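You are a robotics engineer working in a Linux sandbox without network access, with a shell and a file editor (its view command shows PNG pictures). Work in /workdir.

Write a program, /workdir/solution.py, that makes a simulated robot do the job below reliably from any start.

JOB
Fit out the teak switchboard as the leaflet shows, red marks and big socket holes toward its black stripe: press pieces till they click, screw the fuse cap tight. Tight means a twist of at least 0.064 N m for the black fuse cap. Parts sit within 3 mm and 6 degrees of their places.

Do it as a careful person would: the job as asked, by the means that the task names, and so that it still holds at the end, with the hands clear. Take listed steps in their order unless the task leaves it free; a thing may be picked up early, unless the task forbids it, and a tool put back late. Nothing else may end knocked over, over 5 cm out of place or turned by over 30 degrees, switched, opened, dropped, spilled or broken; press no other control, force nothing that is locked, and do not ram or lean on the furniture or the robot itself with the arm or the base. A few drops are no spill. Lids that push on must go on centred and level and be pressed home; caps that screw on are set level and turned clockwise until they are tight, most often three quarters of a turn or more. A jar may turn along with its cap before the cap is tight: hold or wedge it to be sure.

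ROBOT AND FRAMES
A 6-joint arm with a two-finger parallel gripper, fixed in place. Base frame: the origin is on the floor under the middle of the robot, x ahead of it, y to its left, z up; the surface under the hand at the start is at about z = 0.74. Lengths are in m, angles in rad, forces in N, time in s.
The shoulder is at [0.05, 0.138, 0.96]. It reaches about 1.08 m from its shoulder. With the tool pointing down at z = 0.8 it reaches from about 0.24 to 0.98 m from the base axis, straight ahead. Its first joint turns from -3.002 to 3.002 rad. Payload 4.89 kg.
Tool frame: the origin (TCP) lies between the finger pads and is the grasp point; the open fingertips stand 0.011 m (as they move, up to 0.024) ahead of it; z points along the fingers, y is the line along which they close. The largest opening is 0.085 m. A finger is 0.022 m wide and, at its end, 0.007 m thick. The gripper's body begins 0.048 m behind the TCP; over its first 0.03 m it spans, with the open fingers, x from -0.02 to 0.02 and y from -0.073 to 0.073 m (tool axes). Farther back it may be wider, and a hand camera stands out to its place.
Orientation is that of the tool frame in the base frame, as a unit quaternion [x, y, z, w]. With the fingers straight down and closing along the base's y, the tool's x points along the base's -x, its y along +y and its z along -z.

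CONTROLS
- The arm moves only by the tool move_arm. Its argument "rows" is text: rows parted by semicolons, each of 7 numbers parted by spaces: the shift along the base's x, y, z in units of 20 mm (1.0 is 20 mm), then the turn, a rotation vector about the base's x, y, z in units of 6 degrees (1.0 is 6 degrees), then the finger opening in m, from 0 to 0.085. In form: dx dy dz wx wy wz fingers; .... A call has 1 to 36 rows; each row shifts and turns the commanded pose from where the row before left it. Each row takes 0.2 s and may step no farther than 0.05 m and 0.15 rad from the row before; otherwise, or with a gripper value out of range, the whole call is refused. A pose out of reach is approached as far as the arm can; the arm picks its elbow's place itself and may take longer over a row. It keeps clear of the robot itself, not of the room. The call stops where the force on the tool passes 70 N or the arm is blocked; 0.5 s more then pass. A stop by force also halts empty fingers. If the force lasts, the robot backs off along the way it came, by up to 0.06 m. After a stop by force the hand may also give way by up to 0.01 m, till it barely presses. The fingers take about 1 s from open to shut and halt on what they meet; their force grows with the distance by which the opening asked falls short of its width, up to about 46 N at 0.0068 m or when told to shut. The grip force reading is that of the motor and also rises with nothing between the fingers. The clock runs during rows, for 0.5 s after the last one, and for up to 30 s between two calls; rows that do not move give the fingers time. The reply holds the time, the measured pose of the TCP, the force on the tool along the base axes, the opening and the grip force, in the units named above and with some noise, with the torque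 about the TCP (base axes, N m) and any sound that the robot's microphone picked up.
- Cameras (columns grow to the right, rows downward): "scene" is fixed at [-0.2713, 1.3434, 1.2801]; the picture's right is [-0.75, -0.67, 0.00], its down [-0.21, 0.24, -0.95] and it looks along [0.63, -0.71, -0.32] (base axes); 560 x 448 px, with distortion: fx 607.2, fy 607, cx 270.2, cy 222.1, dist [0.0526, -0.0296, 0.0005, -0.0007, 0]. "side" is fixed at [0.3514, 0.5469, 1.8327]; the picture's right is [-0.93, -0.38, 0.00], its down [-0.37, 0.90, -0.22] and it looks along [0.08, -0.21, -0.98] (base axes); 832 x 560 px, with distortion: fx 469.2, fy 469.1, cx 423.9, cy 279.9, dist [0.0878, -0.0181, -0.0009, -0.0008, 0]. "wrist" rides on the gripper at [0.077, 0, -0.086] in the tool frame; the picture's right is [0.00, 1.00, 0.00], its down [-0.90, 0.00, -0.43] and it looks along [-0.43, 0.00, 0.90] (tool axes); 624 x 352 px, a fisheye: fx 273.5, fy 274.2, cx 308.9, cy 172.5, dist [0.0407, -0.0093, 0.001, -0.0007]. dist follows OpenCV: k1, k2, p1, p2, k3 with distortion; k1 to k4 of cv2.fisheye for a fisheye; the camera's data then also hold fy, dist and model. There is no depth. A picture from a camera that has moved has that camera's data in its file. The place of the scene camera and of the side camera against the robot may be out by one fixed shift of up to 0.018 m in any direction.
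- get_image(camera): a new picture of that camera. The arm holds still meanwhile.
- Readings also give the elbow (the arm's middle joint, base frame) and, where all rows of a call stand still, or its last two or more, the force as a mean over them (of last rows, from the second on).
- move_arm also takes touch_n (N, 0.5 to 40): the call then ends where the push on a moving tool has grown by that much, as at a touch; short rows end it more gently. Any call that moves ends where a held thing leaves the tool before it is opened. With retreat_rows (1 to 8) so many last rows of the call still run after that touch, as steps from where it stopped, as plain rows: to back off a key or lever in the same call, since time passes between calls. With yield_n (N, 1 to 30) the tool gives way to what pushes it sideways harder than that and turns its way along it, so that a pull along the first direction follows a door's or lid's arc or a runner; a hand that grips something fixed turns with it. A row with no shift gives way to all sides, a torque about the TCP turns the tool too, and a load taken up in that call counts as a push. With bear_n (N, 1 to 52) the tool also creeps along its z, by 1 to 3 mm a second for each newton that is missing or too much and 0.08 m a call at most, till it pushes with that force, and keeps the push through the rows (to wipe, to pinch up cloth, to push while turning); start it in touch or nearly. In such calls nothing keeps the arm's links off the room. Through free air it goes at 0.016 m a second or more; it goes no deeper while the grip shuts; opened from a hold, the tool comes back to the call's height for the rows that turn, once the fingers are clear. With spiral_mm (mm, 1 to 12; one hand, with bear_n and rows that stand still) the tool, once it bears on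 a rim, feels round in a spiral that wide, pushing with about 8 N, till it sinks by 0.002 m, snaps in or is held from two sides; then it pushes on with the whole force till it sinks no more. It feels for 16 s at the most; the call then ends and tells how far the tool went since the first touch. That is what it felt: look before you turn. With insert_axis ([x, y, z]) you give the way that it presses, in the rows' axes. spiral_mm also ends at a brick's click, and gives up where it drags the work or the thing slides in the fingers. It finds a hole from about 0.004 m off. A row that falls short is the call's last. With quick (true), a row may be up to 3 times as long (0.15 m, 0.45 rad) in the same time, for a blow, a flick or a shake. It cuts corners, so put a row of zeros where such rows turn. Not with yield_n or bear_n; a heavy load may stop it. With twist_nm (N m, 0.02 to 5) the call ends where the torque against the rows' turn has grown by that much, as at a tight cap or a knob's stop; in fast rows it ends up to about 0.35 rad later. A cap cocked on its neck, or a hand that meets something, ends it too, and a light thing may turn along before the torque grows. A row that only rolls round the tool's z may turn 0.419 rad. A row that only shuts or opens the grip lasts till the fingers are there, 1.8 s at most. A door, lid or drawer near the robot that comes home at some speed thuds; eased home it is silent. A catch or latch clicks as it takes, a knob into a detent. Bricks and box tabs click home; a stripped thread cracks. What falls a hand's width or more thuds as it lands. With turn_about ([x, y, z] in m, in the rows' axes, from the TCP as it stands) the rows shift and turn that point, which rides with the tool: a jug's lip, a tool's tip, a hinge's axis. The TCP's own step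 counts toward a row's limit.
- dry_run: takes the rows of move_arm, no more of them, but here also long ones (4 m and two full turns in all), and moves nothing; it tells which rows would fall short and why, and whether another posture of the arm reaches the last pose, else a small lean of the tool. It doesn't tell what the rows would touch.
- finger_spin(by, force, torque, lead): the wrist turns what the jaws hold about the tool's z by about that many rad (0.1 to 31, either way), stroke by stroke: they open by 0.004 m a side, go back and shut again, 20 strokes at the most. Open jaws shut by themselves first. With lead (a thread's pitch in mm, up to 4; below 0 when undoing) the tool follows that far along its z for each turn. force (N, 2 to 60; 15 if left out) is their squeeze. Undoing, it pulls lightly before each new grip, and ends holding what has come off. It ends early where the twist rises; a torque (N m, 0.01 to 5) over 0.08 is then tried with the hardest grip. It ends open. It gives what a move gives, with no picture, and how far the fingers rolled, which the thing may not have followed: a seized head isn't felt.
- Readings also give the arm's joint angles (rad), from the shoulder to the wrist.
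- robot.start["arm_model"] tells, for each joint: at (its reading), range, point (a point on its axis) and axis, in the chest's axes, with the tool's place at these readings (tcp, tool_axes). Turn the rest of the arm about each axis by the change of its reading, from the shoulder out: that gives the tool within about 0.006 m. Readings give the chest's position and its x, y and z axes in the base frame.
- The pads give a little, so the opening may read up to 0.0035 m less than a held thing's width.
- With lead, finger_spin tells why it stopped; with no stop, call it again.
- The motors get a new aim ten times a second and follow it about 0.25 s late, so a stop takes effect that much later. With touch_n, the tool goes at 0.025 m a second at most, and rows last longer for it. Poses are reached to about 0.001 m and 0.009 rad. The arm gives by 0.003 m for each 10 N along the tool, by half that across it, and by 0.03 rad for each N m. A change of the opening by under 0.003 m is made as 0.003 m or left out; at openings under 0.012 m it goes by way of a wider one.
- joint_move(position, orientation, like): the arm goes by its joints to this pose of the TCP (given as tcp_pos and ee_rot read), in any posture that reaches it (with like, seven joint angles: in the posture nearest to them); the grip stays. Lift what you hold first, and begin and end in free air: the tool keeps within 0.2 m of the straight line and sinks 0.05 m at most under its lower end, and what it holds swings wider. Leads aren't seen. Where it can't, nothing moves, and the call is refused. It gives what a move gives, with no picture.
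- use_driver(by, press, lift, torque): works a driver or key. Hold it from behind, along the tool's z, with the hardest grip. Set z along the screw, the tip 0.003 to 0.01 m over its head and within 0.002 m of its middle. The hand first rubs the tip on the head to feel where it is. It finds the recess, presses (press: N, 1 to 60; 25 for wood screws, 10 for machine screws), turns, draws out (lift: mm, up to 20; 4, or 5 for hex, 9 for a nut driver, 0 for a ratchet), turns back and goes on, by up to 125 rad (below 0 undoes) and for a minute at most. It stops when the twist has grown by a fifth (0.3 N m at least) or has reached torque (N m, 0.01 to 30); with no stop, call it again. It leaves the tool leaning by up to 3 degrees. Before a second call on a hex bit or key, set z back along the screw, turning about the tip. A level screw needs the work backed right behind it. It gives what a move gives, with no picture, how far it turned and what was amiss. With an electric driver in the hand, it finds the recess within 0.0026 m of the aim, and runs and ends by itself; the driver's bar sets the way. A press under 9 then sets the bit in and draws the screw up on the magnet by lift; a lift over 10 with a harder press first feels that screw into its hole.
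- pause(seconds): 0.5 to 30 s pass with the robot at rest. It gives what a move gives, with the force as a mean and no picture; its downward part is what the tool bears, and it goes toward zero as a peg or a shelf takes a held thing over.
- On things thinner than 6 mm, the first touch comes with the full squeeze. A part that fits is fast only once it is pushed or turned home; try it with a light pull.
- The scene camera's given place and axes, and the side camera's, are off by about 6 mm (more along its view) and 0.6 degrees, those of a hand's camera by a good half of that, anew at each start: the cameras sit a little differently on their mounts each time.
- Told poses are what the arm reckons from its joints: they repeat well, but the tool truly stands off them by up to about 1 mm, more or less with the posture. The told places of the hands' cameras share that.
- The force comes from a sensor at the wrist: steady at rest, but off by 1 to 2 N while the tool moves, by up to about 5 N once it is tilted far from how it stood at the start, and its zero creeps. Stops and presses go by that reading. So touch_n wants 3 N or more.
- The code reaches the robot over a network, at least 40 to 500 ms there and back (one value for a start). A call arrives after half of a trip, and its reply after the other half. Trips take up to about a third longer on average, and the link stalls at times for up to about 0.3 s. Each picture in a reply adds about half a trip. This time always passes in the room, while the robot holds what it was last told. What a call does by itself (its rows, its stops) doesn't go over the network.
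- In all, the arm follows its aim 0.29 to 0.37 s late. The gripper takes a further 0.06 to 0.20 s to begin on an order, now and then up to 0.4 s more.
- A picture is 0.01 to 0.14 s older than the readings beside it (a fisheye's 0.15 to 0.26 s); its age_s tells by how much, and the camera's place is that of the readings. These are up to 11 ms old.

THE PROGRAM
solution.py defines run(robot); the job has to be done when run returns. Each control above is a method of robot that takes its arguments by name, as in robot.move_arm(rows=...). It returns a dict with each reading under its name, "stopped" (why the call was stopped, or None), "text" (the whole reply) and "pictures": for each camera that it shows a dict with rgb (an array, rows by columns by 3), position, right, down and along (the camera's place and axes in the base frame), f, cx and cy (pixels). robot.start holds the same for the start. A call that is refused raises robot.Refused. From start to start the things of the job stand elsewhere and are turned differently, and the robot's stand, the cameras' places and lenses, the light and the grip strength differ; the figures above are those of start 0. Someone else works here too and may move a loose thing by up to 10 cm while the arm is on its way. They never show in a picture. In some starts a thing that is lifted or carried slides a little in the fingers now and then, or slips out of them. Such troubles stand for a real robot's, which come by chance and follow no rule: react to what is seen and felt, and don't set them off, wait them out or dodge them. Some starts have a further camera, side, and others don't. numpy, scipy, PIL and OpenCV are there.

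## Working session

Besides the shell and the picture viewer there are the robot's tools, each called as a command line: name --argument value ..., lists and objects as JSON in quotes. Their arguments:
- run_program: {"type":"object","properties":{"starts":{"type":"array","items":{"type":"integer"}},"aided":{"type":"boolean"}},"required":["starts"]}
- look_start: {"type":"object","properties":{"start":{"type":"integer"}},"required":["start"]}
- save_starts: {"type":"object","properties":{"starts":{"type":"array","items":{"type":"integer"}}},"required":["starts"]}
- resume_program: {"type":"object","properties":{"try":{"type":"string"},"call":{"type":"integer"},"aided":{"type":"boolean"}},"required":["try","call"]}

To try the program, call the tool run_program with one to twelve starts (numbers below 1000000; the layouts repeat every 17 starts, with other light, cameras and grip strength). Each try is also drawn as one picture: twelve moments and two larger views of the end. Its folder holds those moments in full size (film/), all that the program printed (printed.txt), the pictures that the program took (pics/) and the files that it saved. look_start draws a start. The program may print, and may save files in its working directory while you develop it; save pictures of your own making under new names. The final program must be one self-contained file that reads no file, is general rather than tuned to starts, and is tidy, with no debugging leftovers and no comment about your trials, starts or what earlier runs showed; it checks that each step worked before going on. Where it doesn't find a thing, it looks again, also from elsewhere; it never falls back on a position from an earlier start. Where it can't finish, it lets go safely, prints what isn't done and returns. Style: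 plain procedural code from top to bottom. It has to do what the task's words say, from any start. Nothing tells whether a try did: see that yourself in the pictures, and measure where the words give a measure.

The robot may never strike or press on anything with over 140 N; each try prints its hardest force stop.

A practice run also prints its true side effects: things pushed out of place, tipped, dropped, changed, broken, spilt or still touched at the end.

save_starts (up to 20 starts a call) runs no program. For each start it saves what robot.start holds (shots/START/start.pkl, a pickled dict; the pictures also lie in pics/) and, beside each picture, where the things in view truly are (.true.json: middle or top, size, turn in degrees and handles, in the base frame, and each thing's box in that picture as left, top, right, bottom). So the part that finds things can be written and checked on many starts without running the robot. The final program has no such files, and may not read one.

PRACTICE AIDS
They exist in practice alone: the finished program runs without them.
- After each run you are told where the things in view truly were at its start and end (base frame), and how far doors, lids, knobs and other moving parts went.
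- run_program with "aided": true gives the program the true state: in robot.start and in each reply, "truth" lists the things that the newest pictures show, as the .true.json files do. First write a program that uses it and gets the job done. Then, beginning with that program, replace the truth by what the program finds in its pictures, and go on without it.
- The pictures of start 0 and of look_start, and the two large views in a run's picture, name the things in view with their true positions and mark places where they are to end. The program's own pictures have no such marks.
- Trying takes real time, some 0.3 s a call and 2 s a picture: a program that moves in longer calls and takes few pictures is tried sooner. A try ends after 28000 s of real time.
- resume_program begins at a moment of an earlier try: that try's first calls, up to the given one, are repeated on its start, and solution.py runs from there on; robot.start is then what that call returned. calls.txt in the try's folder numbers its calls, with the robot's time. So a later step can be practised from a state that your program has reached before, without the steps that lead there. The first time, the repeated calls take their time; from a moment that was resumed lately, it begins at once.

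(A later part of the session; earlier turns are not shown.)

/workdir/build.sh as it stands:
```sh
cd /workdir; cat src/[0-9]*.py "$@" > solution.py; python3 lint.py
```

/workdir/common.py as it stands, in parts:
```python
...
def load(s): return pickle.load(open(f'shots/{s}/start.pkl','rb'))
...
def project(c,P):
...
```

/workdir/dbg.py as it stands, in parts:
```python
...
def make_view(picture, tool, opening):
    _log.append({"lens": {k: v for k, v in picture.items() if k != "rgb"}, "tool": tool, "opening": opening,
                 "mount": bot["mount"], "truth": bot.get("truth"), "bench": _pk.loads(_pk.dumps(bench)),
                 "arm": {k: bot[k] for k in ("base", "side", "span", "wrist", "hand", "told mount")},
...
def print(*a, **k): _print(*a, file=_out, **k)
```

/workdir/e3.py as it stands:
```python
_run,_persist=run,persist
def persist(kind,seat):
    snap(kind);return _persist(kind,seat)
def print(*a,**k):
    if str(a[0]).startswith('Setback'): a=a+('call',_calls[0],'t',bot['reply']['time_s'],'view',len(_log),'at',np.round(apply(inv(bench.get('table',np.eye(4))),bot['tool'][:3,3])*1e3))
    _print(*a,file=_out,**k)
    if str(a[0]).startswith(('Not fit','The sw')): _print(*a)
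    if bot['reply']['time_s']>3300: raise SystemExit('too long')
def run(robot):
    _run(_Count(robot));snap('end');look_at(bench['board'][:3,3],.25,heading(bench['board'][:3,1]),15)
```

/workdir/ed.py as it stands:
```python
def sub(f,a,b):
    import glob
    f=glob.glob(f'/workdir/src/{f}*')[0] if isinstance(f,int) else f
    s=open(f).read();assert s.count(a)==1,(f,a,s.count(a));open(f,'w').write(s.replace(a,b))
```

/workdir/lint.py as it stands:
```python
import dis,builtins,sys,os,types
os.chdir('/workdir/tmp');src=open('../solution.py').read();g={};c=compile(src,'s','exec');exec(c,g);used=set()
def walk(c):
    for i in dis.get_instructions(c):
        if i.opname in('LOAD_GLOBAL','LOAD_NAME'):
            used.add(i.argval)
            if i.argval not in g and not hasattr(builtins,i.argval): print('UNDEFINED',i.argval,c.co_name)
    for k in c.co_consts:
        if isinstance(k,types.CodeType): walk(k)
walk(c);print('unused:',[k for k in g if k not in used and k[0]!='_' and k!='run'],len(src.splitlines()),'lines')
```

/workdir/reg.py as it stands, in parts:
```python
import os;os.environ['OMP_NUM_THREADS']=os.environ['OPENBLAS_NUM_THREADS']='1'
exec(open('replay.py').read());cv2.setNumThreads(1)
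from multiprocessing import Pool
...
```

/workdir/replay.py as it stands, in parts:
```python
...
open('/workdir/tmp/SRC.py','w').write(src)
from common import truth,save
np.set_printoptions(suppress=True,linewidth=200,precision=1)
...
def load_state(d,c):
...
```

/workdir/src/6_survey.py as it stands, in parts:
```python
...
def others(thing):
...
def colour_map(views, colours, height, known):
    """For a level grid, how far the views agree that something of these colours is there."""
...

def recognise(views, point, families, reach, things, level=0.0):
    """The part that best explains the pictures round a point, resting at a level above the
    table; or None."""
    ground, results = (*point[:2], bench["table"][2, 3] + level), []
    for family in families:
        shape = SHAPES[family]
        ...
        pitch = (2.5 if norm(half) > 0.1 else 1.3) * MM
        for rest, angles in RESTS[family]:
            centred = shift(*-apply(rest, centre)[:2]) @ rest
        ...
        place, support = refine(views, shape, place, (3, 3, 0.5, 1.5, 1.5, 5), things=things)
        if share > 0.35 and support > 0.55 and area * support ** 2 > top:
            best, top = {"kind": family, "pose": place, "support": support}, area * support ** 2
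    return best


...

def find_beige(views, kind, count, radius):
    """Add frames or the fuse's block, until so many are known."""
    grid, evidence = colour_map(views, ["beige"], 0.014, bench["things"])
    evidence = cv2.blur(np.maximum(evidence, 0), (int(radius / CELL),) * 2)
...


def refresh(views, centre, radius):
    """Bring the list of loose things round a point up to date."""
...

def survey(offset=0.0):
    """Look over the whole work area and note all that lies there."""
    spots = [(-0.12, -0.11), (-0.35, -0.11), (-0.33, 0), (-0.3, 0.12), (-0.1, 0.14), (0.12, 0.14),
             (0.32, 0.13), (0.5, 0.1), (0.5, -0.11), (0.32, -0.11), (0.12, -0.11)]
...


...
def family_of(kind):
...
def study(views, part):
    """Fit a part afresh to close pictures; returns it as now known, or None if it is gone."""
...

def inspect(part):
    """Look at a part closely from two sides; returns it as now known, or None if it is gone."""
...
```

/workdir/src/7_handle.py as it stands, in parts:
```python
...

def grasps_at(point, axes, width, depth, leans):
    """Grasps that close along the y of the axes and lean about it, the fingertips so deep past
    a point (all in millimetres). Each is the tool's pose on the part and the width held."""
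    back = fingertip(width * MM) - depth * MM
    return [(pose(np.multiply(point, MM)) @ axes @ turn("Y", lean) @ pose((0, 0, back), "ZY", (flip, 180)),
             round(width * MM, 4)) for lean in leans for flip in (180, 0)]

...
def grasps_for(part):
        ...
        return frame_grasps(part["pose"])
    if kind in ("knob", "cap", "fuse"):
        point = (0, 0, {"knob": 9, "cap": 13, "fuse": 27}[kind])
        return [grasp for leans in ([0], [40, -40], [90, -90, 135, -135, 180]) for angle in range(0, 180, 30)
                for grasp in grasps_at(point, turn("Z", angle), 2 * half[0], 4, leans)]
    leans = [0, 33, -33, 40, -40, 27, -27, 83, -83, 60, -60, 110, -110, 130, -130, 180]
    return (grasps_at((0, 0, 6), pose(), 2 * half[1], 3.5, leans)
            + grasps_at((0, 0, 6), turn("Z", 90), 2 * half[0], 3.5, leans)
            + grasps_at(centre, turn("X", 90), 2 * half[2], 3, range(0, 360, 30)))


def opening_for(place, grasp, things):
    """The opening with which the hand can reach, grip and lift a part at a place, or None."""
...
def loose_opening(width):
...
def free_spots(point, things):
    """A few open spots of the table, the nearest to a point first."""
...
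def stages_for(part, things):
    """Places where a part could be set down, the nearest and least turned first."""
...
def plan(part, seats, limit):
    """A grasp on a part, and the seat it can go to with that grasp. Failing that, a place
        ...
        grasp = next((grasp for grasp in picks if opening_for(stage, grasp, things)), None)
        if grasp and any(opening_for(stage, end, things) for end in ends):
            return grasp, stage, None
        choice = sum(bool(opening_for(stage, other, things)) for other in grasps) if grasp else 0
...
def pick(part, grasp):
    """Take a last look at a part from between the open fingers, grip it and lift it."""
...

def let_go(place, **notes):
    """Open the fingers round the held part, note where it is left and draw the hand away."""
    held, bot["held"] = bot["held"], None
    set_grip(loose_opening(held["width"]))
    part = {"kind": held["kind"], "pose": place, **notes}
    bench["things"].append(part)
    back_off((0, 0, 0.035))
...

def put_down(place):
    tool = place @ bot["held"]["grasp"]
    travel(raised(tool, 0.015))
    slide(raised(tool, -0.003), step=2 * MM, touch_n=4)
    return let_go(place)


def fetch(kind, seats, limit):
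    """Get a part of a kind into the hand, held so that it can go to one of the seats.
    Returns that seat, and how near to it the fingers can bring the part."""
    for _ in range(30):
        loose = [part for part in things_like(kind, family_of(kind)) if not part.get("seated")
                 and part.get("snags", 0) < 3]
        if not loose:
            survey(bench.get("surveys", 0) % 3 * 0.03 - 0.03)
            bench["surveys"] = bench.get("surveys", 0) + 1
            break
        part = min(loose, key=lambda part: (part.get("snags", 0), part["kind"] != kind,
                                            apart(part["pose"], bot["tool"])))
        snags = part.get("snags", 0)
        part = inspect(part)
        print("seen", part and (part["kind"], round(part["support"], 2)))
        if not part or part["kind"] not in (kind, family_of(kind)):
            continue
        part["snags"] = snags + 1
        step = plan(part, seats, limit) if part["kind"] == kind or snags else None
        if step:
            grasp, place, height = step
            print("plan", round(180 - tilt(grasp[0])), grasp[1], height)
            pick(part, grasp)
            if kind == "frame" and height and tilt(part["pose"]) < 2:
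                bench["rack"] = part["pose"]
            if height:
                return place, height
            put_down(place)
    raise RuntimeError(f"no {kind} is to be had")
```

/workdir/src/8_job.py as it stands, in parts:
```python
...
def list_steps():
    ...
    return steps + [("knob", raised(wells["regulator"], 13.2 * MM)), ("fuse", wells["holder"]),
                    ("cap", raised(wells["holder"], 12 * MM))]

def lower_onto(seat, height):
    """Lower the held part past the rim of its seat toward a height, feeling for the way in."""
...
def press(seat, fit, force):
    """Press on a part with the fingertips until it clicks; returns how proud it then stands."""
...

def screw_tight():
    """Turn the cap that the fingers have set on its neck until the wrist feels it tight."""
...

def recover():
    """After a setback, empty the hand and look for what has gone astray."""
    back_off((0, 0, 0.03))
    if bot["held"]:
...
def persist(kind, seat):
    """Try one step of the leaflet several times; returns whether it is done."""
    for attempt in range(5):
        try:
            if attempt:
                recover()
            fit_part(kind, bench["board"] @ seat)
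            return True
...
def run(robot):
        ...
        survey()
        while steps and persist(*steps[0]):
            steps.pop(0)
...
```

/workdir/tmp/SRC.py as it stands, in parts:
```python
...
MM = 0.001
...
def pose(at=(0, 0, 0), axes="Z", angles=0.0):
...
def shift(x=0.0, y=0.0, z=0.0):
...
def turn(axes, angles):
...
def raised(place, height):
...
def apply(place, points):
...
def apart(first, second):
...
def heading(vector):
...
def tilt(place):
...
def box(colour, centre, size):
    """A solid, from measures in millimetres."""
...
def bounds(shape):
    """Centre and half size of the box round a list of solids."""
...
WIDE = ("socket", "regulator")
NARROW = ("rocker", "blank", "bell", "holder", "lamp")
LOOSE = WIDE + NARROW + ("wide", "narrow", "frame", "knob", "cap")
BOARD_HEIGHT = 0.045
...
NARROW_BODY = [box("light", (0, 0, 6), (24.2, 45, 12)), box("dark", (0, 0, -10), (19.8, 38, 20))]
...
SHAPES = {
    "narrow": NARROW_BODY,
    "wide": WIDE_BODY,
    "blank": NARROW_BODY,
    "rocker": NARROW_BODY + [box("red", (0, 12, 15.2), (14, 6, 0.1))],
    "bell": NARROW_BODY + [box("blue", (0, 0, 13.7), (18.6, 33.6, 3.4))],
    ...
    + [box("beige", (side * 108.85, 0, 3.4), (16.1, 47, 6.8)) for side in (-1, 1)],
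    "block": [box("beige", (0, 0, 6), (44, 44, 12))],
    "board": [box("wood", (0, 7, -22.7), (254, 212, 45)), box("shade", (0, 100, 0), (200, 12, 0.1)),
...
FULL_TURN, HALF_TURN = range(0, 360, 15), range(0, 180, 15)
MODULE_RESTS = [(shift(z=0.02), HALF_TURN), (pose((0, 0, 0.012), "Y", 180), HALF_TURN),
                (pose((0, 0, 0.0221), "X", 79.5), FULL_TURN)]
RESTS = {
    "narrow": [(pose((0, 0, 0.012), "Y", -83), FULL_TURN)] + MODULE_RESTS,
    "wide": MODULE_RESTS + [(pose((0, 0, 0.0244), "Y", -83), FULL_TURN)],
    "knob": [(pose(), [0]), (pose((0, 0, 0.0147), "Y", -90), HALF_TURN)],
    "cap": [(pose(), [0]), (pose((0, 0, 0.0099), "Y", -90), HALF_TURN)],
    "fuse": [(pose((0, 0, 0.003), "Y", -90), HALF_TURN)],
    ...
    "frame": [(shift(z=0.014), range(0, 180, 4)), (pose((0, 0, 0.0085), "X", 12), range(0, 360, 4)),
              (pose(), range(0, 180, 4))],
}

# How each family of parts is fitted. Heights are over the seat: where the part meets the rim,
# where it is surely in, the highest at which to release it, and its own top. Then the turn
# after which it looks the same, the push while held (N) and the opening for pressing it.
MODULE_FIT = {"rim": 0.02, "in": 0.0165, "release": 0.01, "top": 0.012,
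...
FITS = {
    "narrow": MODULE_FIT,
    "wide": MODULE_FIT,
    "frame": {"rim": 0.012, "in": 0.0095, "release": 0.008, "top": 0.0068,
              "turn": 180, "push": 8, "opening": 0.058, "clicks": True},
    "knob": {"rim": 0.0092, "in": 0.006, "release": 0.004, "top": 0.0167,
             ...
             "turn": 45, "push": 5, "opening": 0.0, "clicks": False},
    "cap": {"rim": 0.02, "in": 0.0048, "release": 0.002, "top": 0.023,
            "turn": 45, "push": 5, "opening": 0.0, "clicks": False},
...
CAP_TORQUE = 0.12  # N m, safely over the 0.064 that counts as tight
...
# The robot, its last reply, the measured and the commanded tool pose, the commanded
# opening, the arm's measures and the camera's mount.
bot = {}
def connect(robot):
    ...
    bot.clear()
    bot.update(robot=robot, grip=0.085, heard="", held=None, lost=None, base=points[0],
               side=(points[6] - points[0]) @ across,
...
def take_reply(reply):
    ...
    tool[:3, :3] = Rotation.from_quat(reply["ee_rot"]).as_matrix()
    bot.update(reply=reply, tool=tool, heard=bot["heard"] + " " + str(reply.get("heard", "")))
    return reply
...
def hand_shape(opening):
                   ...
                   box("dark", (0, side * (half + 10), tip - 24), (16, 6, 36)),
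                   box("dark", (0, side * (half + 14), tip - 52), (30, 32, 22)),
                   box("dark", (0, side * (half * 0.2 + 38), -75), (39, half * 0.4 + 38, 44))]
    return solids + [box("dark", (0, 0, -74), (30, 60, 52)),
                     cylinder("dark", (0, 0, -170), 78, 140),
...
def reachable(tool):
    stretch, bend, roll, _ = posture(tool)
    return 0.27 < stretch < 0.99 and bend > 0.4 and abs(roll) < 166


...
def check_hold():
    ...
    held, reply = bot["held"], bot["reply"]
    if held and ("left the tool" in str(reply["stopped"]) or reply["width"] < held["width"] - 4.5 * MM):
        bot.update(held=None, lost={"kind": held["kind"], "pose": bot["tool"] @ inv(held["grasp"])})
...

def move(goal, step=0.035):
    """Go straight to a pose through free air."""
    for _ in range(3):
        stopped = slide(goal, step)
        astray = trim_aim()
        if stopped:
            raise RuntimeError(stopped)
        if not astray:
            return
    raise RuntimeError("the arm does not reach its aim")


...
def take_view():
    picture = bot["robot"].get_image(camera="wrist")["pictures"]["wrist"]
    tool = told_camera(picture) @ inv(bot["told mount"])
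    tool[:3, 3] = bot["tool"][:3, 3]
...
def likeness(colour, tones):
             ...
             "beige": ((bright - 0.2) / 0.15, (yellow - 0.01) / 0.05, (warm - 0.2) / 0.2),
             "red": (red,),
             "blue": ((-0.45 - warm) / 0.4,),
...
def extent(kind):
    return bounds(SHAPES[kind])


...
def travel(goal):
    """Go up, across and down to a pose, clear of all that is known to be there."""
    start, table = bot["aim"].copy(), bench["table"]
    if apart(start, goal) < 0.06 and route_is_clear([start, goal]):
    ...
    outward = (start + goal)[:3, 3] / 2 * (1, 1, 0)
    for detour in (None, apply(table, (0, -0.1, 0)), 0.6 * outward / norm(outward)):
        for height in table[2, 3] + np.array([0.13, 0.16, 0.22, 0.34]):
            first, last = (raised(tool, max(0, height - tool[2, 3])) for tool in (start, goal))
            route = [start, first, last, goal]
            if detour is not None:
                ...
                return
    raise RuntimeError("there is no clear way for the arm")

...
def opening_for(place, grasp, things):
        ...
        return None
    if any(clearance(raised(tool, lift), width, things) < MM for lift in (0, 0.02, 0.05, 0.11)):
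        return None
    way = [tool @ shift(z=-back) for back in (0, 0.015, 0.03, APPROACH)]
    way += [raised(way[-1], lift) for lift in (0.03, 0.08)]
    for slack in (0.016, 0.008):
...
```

View /workdir/tmp/a.png

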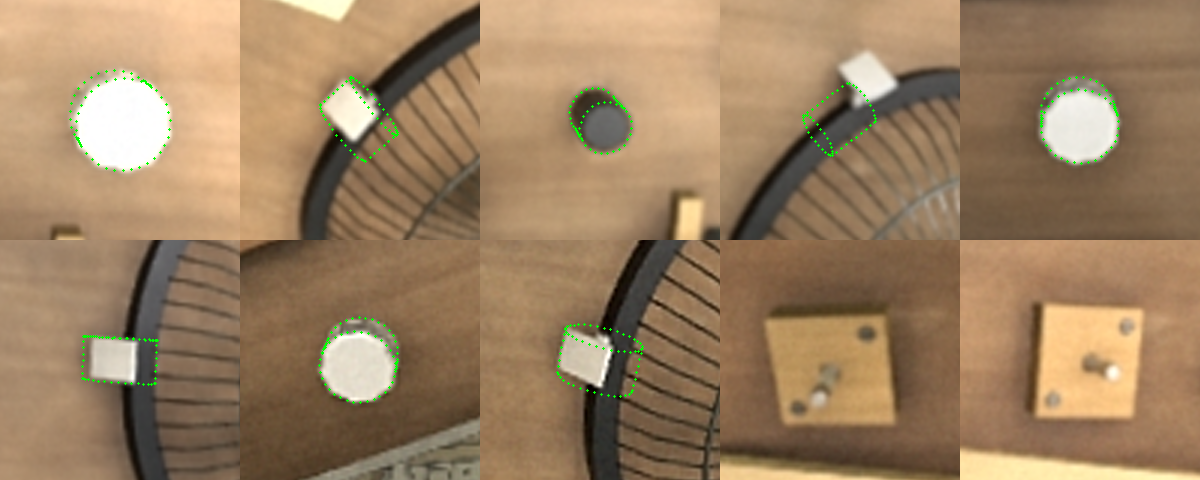

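```bash
cd /workdir && python3 - <<'P'
from ed import sub
sub(1,'''"rocker": NARROW_BODY + [box("red", (0, 12, 15.2), (14, 6, 0.1))],''','''"rocker": NARROW_BODY + [box("light", (0, 0, 13.5), (18.6, 33.6, 3)),
                             box("red", (0, 12, 15.2), (14, 6, 0.1))],''')
sub(1,'"block": [box("beige"','"block": [box("pine"')
sub(1,'''              (pose(), range(0, 180, 4))],
}''','''              (pose(), range(0, 180, 4))],
}
# A frame that has fallen may also lie on the modules, or lean on the board.
FRAME_ON_BOARD = [(shift(z=0.06), range(0, 180, 4))] + [
    (pose((0, 0, height), axis, angle), range(0, 360, 4))
    for height, axis, angle in ((0.052, "X", 12), (0.03, "Y", 15), (0.028, "X", 40))]''')
sub(1,'''LOOSE = WIDE''','''ROUND = ("knob", "cap", "fuse")
LOOSE = WIDE''')
sub(2,'''# opening, the arm's measures and the camera's mount.''','''# opening, what it holds or has lost, the poses it failed to reach, the arm's measures and
# the camera's mount.''')
sub(2,'held=None, lost=None, base','held=None, lost=None, blocked=[], base')
sub(2,'''(0, side * (half + 14), tip - 52), (30, 32, 22))''','''(0, side * (half + 15), tip - 51), (40, 36, 28))''')
sub(2,'''(39, half * 0.4 + 38, 44))]''','''(42, half * 0.4 + 42, 48))]''')
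sub(2,'''[box("dark", (0, 0, -74), (30, 60, 52)),''','''[box("dark", (0, 0, -73), (40, 60, 54)),''')
sub(2,'''    stretch, bend, roll, _ = posture(tool)
    return 0.27 < stretch < 0.99 and bend > 0.4 and abs(roll) < 166
''','''    stretch, bend, roll, housings = posture(tool)
    at_body = housings[-1, 0] < 0.08 and abs(housings[-1, 1]) < 0.37
    blocked = any(apart(tool, other) < 0.02 and np.sum(tool[:3, :3] * other[:3, :3]) > 2.9
                  for other in bot["blocked"])
    return 0.27 < stretch < 0.99 and bend > 0.4 and abs(roll) < 166 and not at_body and not blocked
''')
sub(2,'''reply["width"] < held["width"] - 4.5 * MM):''','''reply["width"] < bot["grip"] + 3 * MM):''')
sub(2,'''def move(goal, step=0.035):
    """Go straight to a pose through free air."""
    for _ in range(3):
        stopped = slide(goal, step)
        astray = trim_aim()
        if stopped:
            raise RuntimeError(stopped)
        if not astray:
            return
    raise RuntimeError("the arm does not reach its aim")
''','''def move(goal):
    """Go straight to a pose through free air, gently with a load. Failing that, go back."""
    start = bot["aim"].copy()
    for _ in range(3):
        stopped = slide(goal, 0.02 if bot["held"] else 0.035)
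        if not trim_aim() and not stopped:
            return
        if stopped and "left the tool" not in stopped:
            break
    bot["blocked"] += [tool for tool in (bot["tool"], goal) if apart(tool, start) > 0.03]
    slide(start)
    trim_aim()
    raise RuntimeError(stopped or "the arm does not reach its aim")
''')
sub(3,'''             "red": (red,),''','''             "pine": ((yellow - 0.05) / 0.06, (warm - 0.3) / 0.2),
             "red": (red,),''')
sub(3,'''    picture = bot["robot"].get_image(camera="wrist")["pictures"]["wrist"]
''','''    reply = bot["robot"].get_image(camera="wrist")
    picture = reply["pictures"]["wrist"]
    bot["heard"] += str(reply.get("heard", ""))
''')
sub(2,'''bot["heard"] + " " + str(''','''bot["heard"] + str(''')
sub(4,'''    """Go up, across and down to a pose, clear of all that is known to be there."""''','''    """Go up, across and down to a pose, clear of all that is known to be there.
    A load is carried no higher than it has to be."""''')
sub(4,'''    for detour in (None, apply(table, (0, -0.1, 0)), 0.6 * outward / norm(outward)):
        for height in table[2, 3] + np.array([0.13, 0.16, 0.22, 0.34]):
            first, last = (raised(tool, max(0, height - tool[2, 3])) for tool in (start, goal))
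''','''    levels = [(height, height) for height in (0.13, 0.16, 0.22, 0.34)]
    if bot["held"]:
        levels = [(0, start[2, 3] - table[2, 3]), (0, 0.13), (0.1, 0.13)] + levels
    for detour in (None, apply(table, (0, -0.1, 0)), 0.6 * outward / norm(outward)):
        for heights in table[2, 3] + np.array(levels):
            first, last = (raised(tool, max(0, height - tool[2, 3]))
                           for tool, height in zip((start, goal), heights))
''')
sub(4,'''    return bounds(SHAPES[kind])
''','''    return bounds(SHAPES[kind])
''')
sub(6,'''def recognise(views, point, families, reach, things, level=0.0):
    """The part that best explains the pictures round a point, resting at a level above the
    table; or None."""
    ground, results = (*point[:2], bench["table"][2, 3] + level), []
''','''def recognise(views, point, families, reach, things):
    """The part, other than the given things, that best explains the pictures round a point; or None."""
    ground, results = (*point[:2], bench["table"][2, 3]), []
    near_board = apart(pose(ground), bench["table"]) < 0.24
''')
sub(6,'''        for rest, angles in RESTS[family]:''','''        for rest, angles in RESTS[family] + (FRAME_ON_BOARD if family == "frame" and near_board else []):''')
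sub(6,'''        if share > 0.35 and support > 0.55 and area * support ** 2 > top:
''','''        known = any(apart(place, thing["pose"]) < 5 * MM for thing in things)
        sure = share > 0.35 and support > (0.68 if family in ROUND else 0.55)
        if sure and not known and area * support ** 2 > top:
''')
sub(6,'''def find_beige(views, kind, count, radius):''','''def find_large(views, kind, count, radius):''')
sub(6,'''colour_map(views, ["beige"], 0.014''','''colour_map(views, [SHAPES[kind][0]["colour"]], 0.014''')
s=open('src/6_survey.py').read().replace('find_beige','find_large');open('src/6_survey.py','w').write(s)
sub(6,'''def survey(offset=0.0):
    """Look over the whole work area and note all that lies there."""
''','''def survey():
    """Look over the whole work area, each time from a little elsewhere, and note all that lies there."""
    bench["surveys"] = bench.get("surveys", 0) + 1
    offset = 0.03 * (bench["surveys"] % 3 - 1)
''')
s=open('src/6_survey.py').read();i=s.index('def inspect(part):')
s=s[:i]+'''def look_round(point):
    """Two views of the surroundings of a point on the table."""
    table = bench["table"]
    centre = np.array([*point[:2], table[2, 3] + 0.05])
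    return [look_at(centre + table[:3, :3] @ step, 0.28, heading(table[:3, 1]), 15)
            for step in ((-0.04, -0.03, 0), (0.04, 0.08, 0))]


def visits(part):
    """How often a part has lately been inspected where it lies."""
    return sum(norm(point - middle(part)) < 0.015 for point in bench["visits"])


def inspect(part):
    """Look at a part closely from two sides; returns it as now known, or None if it is gone."""
    point, face = middle(part), part["pose"][:3, 2]
    bearing = (heading(-face) if abs(face[2]) < 0.7 else heading(point)) + (0, 30, -30)[visits(part) % 3]
    bench["visits"].append(point)
    distance = 0.23 if part["kind"] == "frame" else 0.18
    views = [look_at(point, distance, bearing, 40)]
    views.append(look_at(point, distance, bearing + np.copysign(50, posture(bot["tool"])[2]), 20))
    found = study(views, part)
    if not found:
        views = look_round(point)
        find_large(views, "frame", 2, 0.12)
    refresh(views, point, 0.16)
    return found


def board_picture():
    """A level grid just over the board, and its tones as seen from straight above."""
    board = bench["board"]
    view = look_at(apply(board, (0, 0.07, 0)), 0.29, heading(board[:3, 1]), 13)
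    grid = apply(board, level_grid((0, 0.007, 0.015), 79, CELL / 2)[:, 13:-13])
    return grid, sample(view["tones"], project(view, grid))


def largest_patch(grid, mask):
    """A level pose on the largest patch of a mask, with its y across the patch; or None."""
    pitch = norm(grid[0, 1] - grid[0, 0])
    mask = cv2.morphologyEx(np.uint8(mask), cv2.MORPH_OPEN, np.ones((3, 3)))
    count, labels = cv2.connectedComponents(cv2.dilate(mask, np.ones((int(0.012 / pitch),) * 2)))
    patch = max((grid[(labels == label) & (mask > 0)] for label in range(count)), key=len)
    if len(patch) * pitch ** 2 < 0.012 ** 2:
        return None
    centre, (length, width), angle = cv2.minAreaRect(np.float32(patch[:, :2]))
    return pose((*centre, patch[0, 2]), "Z", angle + 90 * (width > length))


def stray_on_board():
    """Where the board looks otherwise than after the last finished step, or None."""
    grid, tones = board_picture()
    return largest_patch(grid, norm((tones - bench["picture"]) * (0.3, 0.5, 1), axis=-1) > 0.45)


def stray_on_table(views, point):
    """Where something unrecognised lies on the table near a point, or None."""
    grid, evidence = colour_map(views, ["pale", "dark"], 0.016, bench["things"])
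    near = (norm(grid[..., :2] - point[:2], axis=-1) < 0.15) & (apply(inv(bench["table"]), grid)[..., 0] > -0.43)
    return largest_patch(grid, near & (evidence > 0.4))
'''
open('src/6_survey.py','w').write(s)

sub(7,'''def grasps_at(point, axes, width, depth, leans):
    """Grasps that close along the y of the axes and lean about it, the fingertips so deep past
    a point (all in millimetres). Each is the tool's pose on the part and the width held."""
    back = fingertip(width * MM) - depth * MM
    return [(pose(np.multiply(point, MM)) @ axes @ turn("Y", lean) @ pose((0, 0, back), "ZY", (flip, 180)),
''','''def grasps_at(point, axes, width, depth, leans, aside=0):
    """Grasps that close along the y of the axes and lean about it, the fingertips so deep past
    a point and so far aside (all in millimetres). Each is the tool's pose on the part and the
    width held."""
    back = (aside * MM, 0, fingertip(width * MM) - depth * MM)
    return [(pose(np.multiply(point, MM)) @ axes @ turn("Y", lean) @ pose(back, "ZY", (flip, 180)),
''')
sub(7,'''    if kind in ("knob", "cap", "fuse"):
        point = (0, 0, {"knob": 9, "cap": 13, "fuse": 27}[kind])
        return [grasp for leans in ([0], [40, -40], [90, -90, 135, -135, 180]) for angle in range(0, 180, 30)
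                for grasp in grasps_at(point, turn("Z", angle), 2 * half[0], 4, leans)]
    leans = [0, 33, -33, 40, -40, 27, -27, 83, -83, 60, -60, 110, -110, 130, -130, 180]
    return (grasps_at((0, 0, 6), pose(), 2 * half[1], 3.5, leans)
            + grasps_at((0, 0, 6), turn("Z", 90), 2 * half[0], 3.5, leans)
            + grasps_at(centre, turn("X", 90), 2 * half[2], 3, range(0, 360, 30)))
''','''    if kind in ROUND:
        point = (0, 0, {"knob": 9, "cap": 13, "fuse": 27}[kind])
        holds = [(0, 4, 0), (20, 4, 6), (40, 4, 7), (40, 4, -7), (44, 1.2, -9.5),
                 (90, 4, 0), (135, 4, 7), (135, 4, -7), (180, 4, 0)]
        return [grasp for lean, depth, aside in holds for angle in range(0, 360, 30)
                for grasp in grasps_at(point, turn("Z", angle), 2 * half[0], depth, [lean], aside)]
    leans = [0, 33, -33, 40, -40, 27, -27, 18, -18, 83, -83, 60, -60, 110, -110, 130, -130, 180]
    return (grasps_at((0, 0, 6), pose(), 2 * half[1], 3.5, leans)
            + grasps_at((0, 0, 6), turn("Z", 90), 2 * half[0], 3.5, leans)
            + grasps_at((0, 0, -14), pose(), 38, 3, [97, -97, 120, -120, 140, -140])
            + [grasp for aside in (0, 14, -14)
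               for grasp in grasps_at(centre, turn("X", 90), 2 * half[2], 3, range(0, 360, 15), aside)])
''')
sub(7,'''        if grasp and any(opening_for(stage, end, things) for end in ends):
''','''        if grasp and (not seats or any(opening_for(stage, end, things) for end in ends)):
''')
sub(7,'''    """Open the fingers round the held part, note where it is left and draw the hand away."""
    held, bot["held"] = bot["held"], None
    set_grip(loose_opening(held["width"]))
    part = {"kind": held["kind"], "pose": place, **notes}
''','''    """Open the fingers round the held part, note where it is left and draw the hand away."""
    held, bot["held"] = bot["held"], None
    set_grip(loose_opening(held["width"]))
    part = {"kind": held["kind"], "pose": place}
''')
sub(7,'def let_go(place, **notes):','def let_go(place):')
s=open('src/7_handle.py').read();i=s.index('def put_down(place):')
s=s[:i]+'''def put_down(place):
    tool = place @ bot["held"]["grasp"]
    travel(raised(tool, 0.02))
    slide(raised(tool, -3 * MM), step=2 * MM, touch_n=4)
    return let_go(place)


def move_stray(patch, kind):
    """Pinch a part that lies anyhow at a patch and set it down on the open table; returns where."""
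    table, options = bench["table"][2, 3], []
    for angle, lean in itertools.product((0, 180, 90, 270), (0, 25, -25)):
        tool = pose((*patch[:2, 3], table), "ZY", (heading(patch[:3, 0]) + angle, 180 + lean))
        tool, height = tool @ shift(z=-fingertip(0.02)), 0.12
        while all(clearance(raised(tool, height - 2 * MM), opening, bench["things"]) > MM
                  for opening in (0.085, 0.065, 0.05, 0.035, 0.02)):
            height -= 2 * MM
        options.append((height + abs(lean) * 0.2 * MM + angle % 180 * 0.03 * MM, raised(tool, height)))
    tool = min(options, key=lambda option: option[0])[1]
    bot["grip"] = 0.085
    travel(raised(tool, APPROACH))
    if slide(tool, touch_n=5):
        bot["blocked"].append(tool)
        back_off((0, 0, 0.01))
    set_grip(0.008)
    print("stray", bot["reply"]["width"], height_over(tool), bot["reply"]["ft_force"])
    if bot["reply"]["width"] < 0.012:
        raise RuntimeError(f"the fingers missed the stray {kind}")
    bot["held"] = {"kind": kind, "grasp": inv(patch) @ tool, "width": 0.085}
    back_off((0, 0, APPROACH))
    spot = free_spots(patch[:3, 3], bench["things"])[0]
    tools = [pose(spot + (0, 0, fingertip(0.02) + 2 * MM), "ZY", (heading(-tool[:3, 0]) + angle, 180))
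             for angle in (0, 45, -45, 90, -90)]
    tool = max(tools, key=lambda tool: clearance(raised(tool, 0.02), 0.085, bench["things"]))
    travel(raised(tool, 0.07))
    slide(tool, step=3 * MM, touch_n=4)
    bench["things"] = all_but(let_go(pose(spot)))
    return spot


def fetch(kind, seats, limit):
    """Get a part of a kind into the hand, held so that it can go to one of the seats.
    Returns that seat, and how near to it the fingers can bring the part."""
    bench["visits"], surveys = [], bench["surveys"]
    for _ in range(24):
        loose = [part for part in things_like(kind, family_of(kind))
                 if not part.get("seated") and visits(part) < 3]
        if not loose and bench["surveys"] > surveys:
            break
        if not loose:
            survey()
            continue
        part = min(loose, key=lambda part: (visits(part), part["kind"] != kind, apart(part["pose"], bot["tool"])))
        again = visits(part)
        part = inspect(part)
        print("seen", part and (part["kind"], round(part["support"], 2)))
        if not part or part["kind"] not in ((kind, family_of(kind)) if again else (kind,)):
            continue
        step = plan(part, seats, limit)
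        neighbours = [other for other in others(part) if other["kind"] in LOOSE and not other.get("seated")]
        if not step and again and neighbours:
            part = inspect(min(neighbours, key=lambda other: (visits(other), apart(other["pose"], part["pose"]))))
            step = part and plan(part, [], limit)
        if step:
            grasp, place, height = step
            print("plan", round(180 - tilt(grasp[0])), grasp[1], height)
            pick(part, grasp)
            if kind == "frame" and height and tilt(part["pose"]) < 2:
                bench.setdefault("rack", part["pose"])
            if height:
                return place, height
            put_down(place)
    raise RuntimeError(f"no {kind} is to be had")
'''
open('src/7_handle.py','w').write(s)

s=open('src/8_job.py').read();i=s.index('def screw_tight():');j=s.index('def persist(')
s=s[:i]+'''def screw_tight(seat):
    """Turn the cap clockwise until the wrist feels it tight; returns whether it did.
    A cap that binds too soon sits askew, and is turned back."""
    tools = [seat @ pose((0, 0, 0.012 + fingertip(0.02)), "ZY", (angle, 180)) for angle in range(0, 360, 15)]
    tool = min(filter(reachable, tools), key=lambda tool: abs(posture(tool)[2] + 80))
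    bot["grip"], rolled = 0.032, 0.0
    travel(raised(tool, 0.025))
    slide(tool, touch_n=5)
    for _ in range(2):
        reply = take_reply(bot["robot"].finger_spin(by=25, force=15, torque=CAP_TORQUE, lead=1))
        rolled += reply["fingers rolled"]
        print("spin", reply["stopped"], rolled)
        if reply["stopped"]:
            break
    tight = "torque asked" in str(reply["stopped"]) and rolled > 1.5 * np.pi
    if not tight:
        take_reply(bot["robot"].finger_spin(by=-min(rolled + 1, 25), force=30, lead=-1))
    bot["aim"] = bot["tool"].copy()
    set_grip(0.032)
    back_off((0, 0, 0.035))
    return tight


def make_fast(kind, seat):
    """Press or screw a part home, and feel that its top is where it should be."""
    fit = FITS[family_of(kind)]
    if not fit["clicks"]:
        return (kind != "cap" or screw_tight(seat)) and abs(press(seat, fit, 0)) < 2 * MM
    return any(abs(press(seat, fit, force)) < 2 * MM and "snap" in bot["heard"] for force in (58, 68))


def fit_part(kind, seat):
    """Fetch a part, set it into its seat and make it fast there."""
    fit = FITS[family_of(kind)]
    part = next((part for part in things_like(kind) if apart(part["pose"], seat) < MM), None)
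    if not part:
        turns = range(0, 360, 360 if kind in ("rocker", "socket") else fit["turn"])
        seat, height = fetch(kind, [seat @ turn("Z", angle) for angle in turns], fit["release"])
        bot["heard"] = ""
        lower_onto(seat, height)
        part = let_go(seat)
    if not part.get("seated") and not make_fast(kind, seat):
        bench["things"], bot["lost"] = all_but(part), part
        raise RuntimeError(f"the {kind} is not home")
    part["seated"] = True
    bench["picture"] = board_picture()[1]


def empty_hand():
    """Lift the hand, and set down on the table whatever it holds."""
    back_off((0, 0, 0.03))
    if bot["held"]:
        held = {**bot["held"], "pose": bot["tool"] @ inv(bot["held"]["grasp"])}
        stages = (stage for stage in stages_for(held, bench["things"])
                  if opening_for(stage, (held["grasp"], held["width"]), bench["things"]))
        put_down(next(stages, bot["held"].get("pose", held["pose"])))


def retrieve():
    """Look for the part that has gone astray, and bring it to where it can be taken again."""
    kind, point = bot["lost"]["kind"], bot["lost"]["pose"][:3, 3]
    count, views = len(bench["things"]), look_round(point)
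    if kind == "frame":
        frame = recognise(views, point, ["frame"], 0.12, bench["things"])
        bench["things"] += [frame] if frame else []
    refresh(views, point, 0.25)
    patch = None if kind == "frame" else stray_on_board()
    if patch is None and kind != "frame" and len(bench["things"]) <= count:
        patch = stray_on_table(views, point)
    if patch is not None:
        point = move_stray(patch, kind)
        refresh(look_round(point), point, 0.16)
    bot["lost"] = None


'''+s[j:]
open('src/8_job.py','w').write(s)
sub(8,'''    for attempt in range(5):
        try:
            if attempt:
                recover()
''','''    bot["blocked"] = []
    for attempt in range(6):
        try:
            if attempt:
                empty_hand()
            if bot["lost"]:
                retrieve()
''')
sub(8,'''        while steps and''','''        bench["picture"] = board_picture()[1]
        while steps and''')
sub(8,'''        recover()
        back_off((0, 0, 0.08))
''','''        empty_hand()
''')
sub(8,'''raised(wells["holder"], 12 * MM))]''','''raised(wells["holder"], 13 * MM))]''')
sub(1,'''"cap": {"rim": 0.02, "in": 0.0048,''','''"cap": {"rim": 0.019, "in": 0.004,''')
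sub('dbg.py','''"bench": _pk.loads(_pk.dumps(bench)),''','''"bench": _pk.loads(_pk.dumps({k: v for k, v in bench.items() if k != "picture"})),''')
sub('replay.py','''from common import''','''bot.update(blocked=[],held=None)
from common import''')
P
sh build.sh dbg.py e3.py; python3 reg.py si 020
```

```text
unused: [] 1569 lines
200 15 [46.2 69.5] [(36, 'blank module', np.True_, 'narrow'), (63, 'blank module', np.True_, 'narrow'), (64, 'blank module', np.True_, 'narrow'), (65, 'blank module', np.True_, 'narrow')]
201 24 [48.6 70.2] [('count', [10, 3, 2, 1, 0, 1])]
202 30 [42.8 72.6] [(118, 'knob', None)]
203 29 [44.9 64.7] [('count', [10, 3, 2, 0, 1, 1])]
204 22 [47.9 73.9] []
205 30 [45.3 68.2] []
206 9 [52.3 70.3] []
207 25 [48.  74.9] []
208 10 [52.3 72.4] [(36, 'rocker switch module', np.True_, 'narrow')]
209 33 [46.1 76.4] []
```

```bash
cd /workdir && python3 - <<'P'
from ed import sub
sub(6,'(0.68 if family in ROUND else 0.55)','(0.68 if family in ROUND and tilt(place) > 45 else 0.55)')
P
cat > t2.py <<'P'
import os;os.environ['OMP_NUM_THREADS']=os.environ['OPENBLAS_NUM_THREADS']='1'
exec(open('replay.py').read())
from multiprocessing import Pool
def first(d): return min(int(p.split('_')[-1][:-4]) for p in glob.glob(f'runs/{d}/state_*.pkl'))
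def one(s):
    d=f'020_start{s}';load_state(d,first(d));bot['blocked']=[];fx=fixtures();rng=np.random.default_rng(s);out=[];n=0;tm=0
    while n<40:
        kind=rng.choice(['rocker','rocker','rocker','socket','knob','cap']);R=RESTS[family_of(kind)];rest=R[0 if rng.random()<.7 else rng.integers(len(R))][0]
        x,y=rng.uniform(-.18,.25),rng.uniform(-.19,.24);P=on_table(x,y,rng.uniform(0,360))@rest;part={'kind':kind,'pose':P}
        g=gap_to(fx,apply(P,skin(hull(part))),.05)
        if not 0<g<.045: continue
        n+=1;bench['things']=fx+[part];seat=bench['board']@dict(list_steps())[kind];F=FITS[family_of(kind)];t=time.time()
        st=plan(part,[seat@turn('Z',a) for a in range(0,360,45 if kind in ROUND else 360)],F['release']);tm=max(tm,time.time()-t)
        if not st: out.append(f"{kind} {x*1e3:.0f},{y*1e3:.0f} t{tilt(P):.0f} g{g*1e3:.0f} r{norm(P[:2,3]):.2f}")
    return s,round(tm),out
with Pool(2) as p:
    for r in p.imap(one,(200,201,202,204,205,208)): print(*r)
P
time python3 t2.py
```

```text
200 1 ['rocker -162,-73 t180 g10 r0.85', 'cap -65,127 t0 g4 r0.97', 'cap 40,123 t0 g0 r0.93', 'rocker -77,156 t83 g15 r1.01', 'socket -166,59 t0 g6 r0.97']
201 1 ['rocker -7,148 t83 g7 r0.86', 'knob -148,67 t0 g6 r0.85', 'rocker 164,170 t180 g28 r0.83']
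202 1 ['knob 147,-11 t0 g0 r0.76', 'knob 85,132 t0 g4 r0.91', 'rocker -36,144 t83 g3 r0.96', 'knob -147,75 t0 g5 r0.94', 'knob -172,143 t90 g19 r1.01']
204 0 ['knob 58,-115 t0 g1 r0.60', 'rocker -87,-141 t180 g17 r0.68', 'knob -94,-100 t90 g0 r0.71', 'rocker -175,-82 t180 g23 r0.78', 'rocker 159,123 t83 g9 r0.76']
205 1 ['rocker 100,141 t180 g5 r0.93', 'rocker 53,149 t83 g11 r0.95', 'cap -80,-139 t90 g25 r0.75', 'rocker -91,-156 t180 g34 r0.75', 'rocker -89,142 t83 g1 r1.00', 'cap -122,151 t0 g28 r1.02']
208 1 ['knob 159,-99 t90 g11 r0.59', 'socket 142,-153 t180 g25 r0.53', 'rocker 70,-129 t180 g5 r0.53', 'knob 79,135 t0 g7 r0.79', 'knob 50,130 t0 g2 r0.79', 'rocker 79,-128 t83 g1 r0.54']
real	0m18.051s
user	0m30.525s
sys	0m0.206s
```

```bash
cd /workdir && python3 - <<'P'
from ed import sub
sub(1,'pose((0, 0, 0.012), "Y", 180)','pose((0, 0, 0.014), "Y", 180)')
sub('t2.py','''r{norm(P[:2,3]):.2f}")''','''r{norm(P[:2,3]):.2f} p{[round(180-tilt(g[0])) for g in grasps_for(part) if opening_for(P,g,fx)][:3]}")''')
sub(7,'for lift in (0, 0.02, 0.05, 0.11)):','for lift in (0, 0.02, 0.04, 0.06)):')
sub(7,'for lift in (0.03, 0.08)]','for lift in (0.02, 0.04)]')
sub(4,'''    levels = [(height, height) for height in (0.13, 0.16, 0.22, 0.34)]
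''','''    levels = [(height, height) for height in (0.13, 0.16, 0.22, 0.34)]
    levels += [(0.14, 0.09), (0.09, 0.14), (0.16, 0), (0, 0.16)]
''')
sub(4,'''    raise RuntimeError("there is no clear way''','''    bot["blocked"].append(goal)
    raise RuntimeError("there is no clear way''')
P
python3 t2.py
```

```text
200 1 ['rocker -162,-73 t180 g10 r0.85 p[]', 'cap -65,127 t0 g4 r0.97 p[]', 'cap 40,123 t0 g0 r0.93 p[]', 'rocker -77,156 t83 g15 r1.01 p[]']
201 1 ['rocker -7,148 t83 g7 r0.86 p[]', 'knob -148,67 t0 g6 r0.85 p[]', 'rocker 164,170 t180 g28 r0.83 p[180, 180, 180]']
202 1 ['knob 147,-11 t0 g0 r0.76 p[]', 'knob 85,132 t0 g4 r0.91 p[]', 'rocker -36,144 t83 g3 r0.96 p[]', 'knob -147,75 t0 g5 r0.94 p[]', 'knob -172,143 t90 g19 r1.01 p[]']
204 0 ['knob 58,-115 t0 g1 r0.60 p[]', 'rocker -87,-141 t180 g17 r0.68 p[180, 120, 140]', 'knob -94,-100 t90 g0 r0.71 p[]', 'rocker -175,-82 t180 g23 r0.78 p[180, 180]', 'rocker 159,123 t83 g9 r0.76 p[]']
205 1 ['rocker 100,141 t180 g5 r0.93 p[]', 'cap -80,-139 t90 g25 r0.75 p[]', 'rocker -91,-156 t180 g34 r0.75 p[180, 180, 180]', 'rocker -89,142 t83 g1 r1.00 p[]', 'cap -122,151 t0 g28 r1.02 p[]']
208 1 ['knob 159,-99 t90 g11 r0.59 p[]', 'socket 142,-153 t180 g25 r0.53 p[180, 180]', 'rocker 70,-129 t180 g5 r0.53 p[]', 'knob 79,135 t0 g7 r0.79 p[]', 'knob 50,130 t0 g2 r0.79 p[]', 'rocker 79,-128 t83 g1 r0.54 p[]']
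```

```bash
cd /workdir && python3 - <<'P'
from ed import sub
sub(7,'''not 1 < tilt(place) < 45 and tilt(place) < 100
''','''not 1 < tilt(place) < 45
''')
sub(7,'''        neighbours = [other for other in others(part) if other["kind"] in LOOSE and not other.get("seated")]
        if not step and again and neighbours:
            part = inspect(min(neighbours, key=lambda other: (visits(other), apart(other["pose"], part["pose"]))))
            step = part and plan(part, [], limit)
''','''        if not step and again and kind in LOOSE:
            drag_clear(part)
''')
sub(7,'''def fetch(kind''','''def drag_clear(part):
    """With a fingertip on its top, draw a part that cannot be gripped to where it can."""
    things, points = all_but(part), apply(part["pose"], skin(hull(part)))
    gap, grasps = min(gap_to(things, points) - MM, 3 * MM), grasps_for(part)
    ways = [apply(turn("Z", angle), (length, 0, 0)) for length in (0.02, 0.04, 0.07) for angle in range(0, 360, 30)]
    ways = [way for way in ways if margin_on_table(points + way).min() > 0.03
            and all(gap_to(things, points + share * way) > gap for share in (0.25, 0.5, 0.75, 1))]
    if not ways:
        return
    way = max(ways, key=lambda way: sum(bool(opening_for(shift(*way) @ part["pose"], grasp, things))
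                                        for grasp in grasps))
    crest = points[points[:, 2] > points[:, 2].max() - 2 * MM]
    top = crest[norm(crest - middle(part), axis=1).argmin()]
    for lean, bearing, roll in itertools.product((0, 20, 35), range(0, 360, 30), (90, -90)):
        tool = pose(top, "ZYZ", (bearing, 180 - lean, roll)) @ shift(z=-fingertip(0))
        if all(clearance(shift(*(share * way)) @ raised(tool, lift), 0.0, things) > 2 * MM
               for share in (0, 0.5, 1) for lift in (0, 0.03, 0.06)):
            bot["grip"] = 0.0
            travel(raised(tool, 0.03))
            slide(raised(tool, -3 * MM), step=2 * MM, touch_n=4)
            slide(shift(*way) @ bot["aim"], step=4 * MM, bear_n=4, insert_axis=[0, 0, -1])
            print("drag", way / MM, lean)
            back_off((0, 0, 0.035))
            part["pose"] = shift(*way) @ part["pose"]
            return


def fetch(kind''')
P
sh build.sh dbg.py e3.py
```

```text
unused: [] 1596 lines
```

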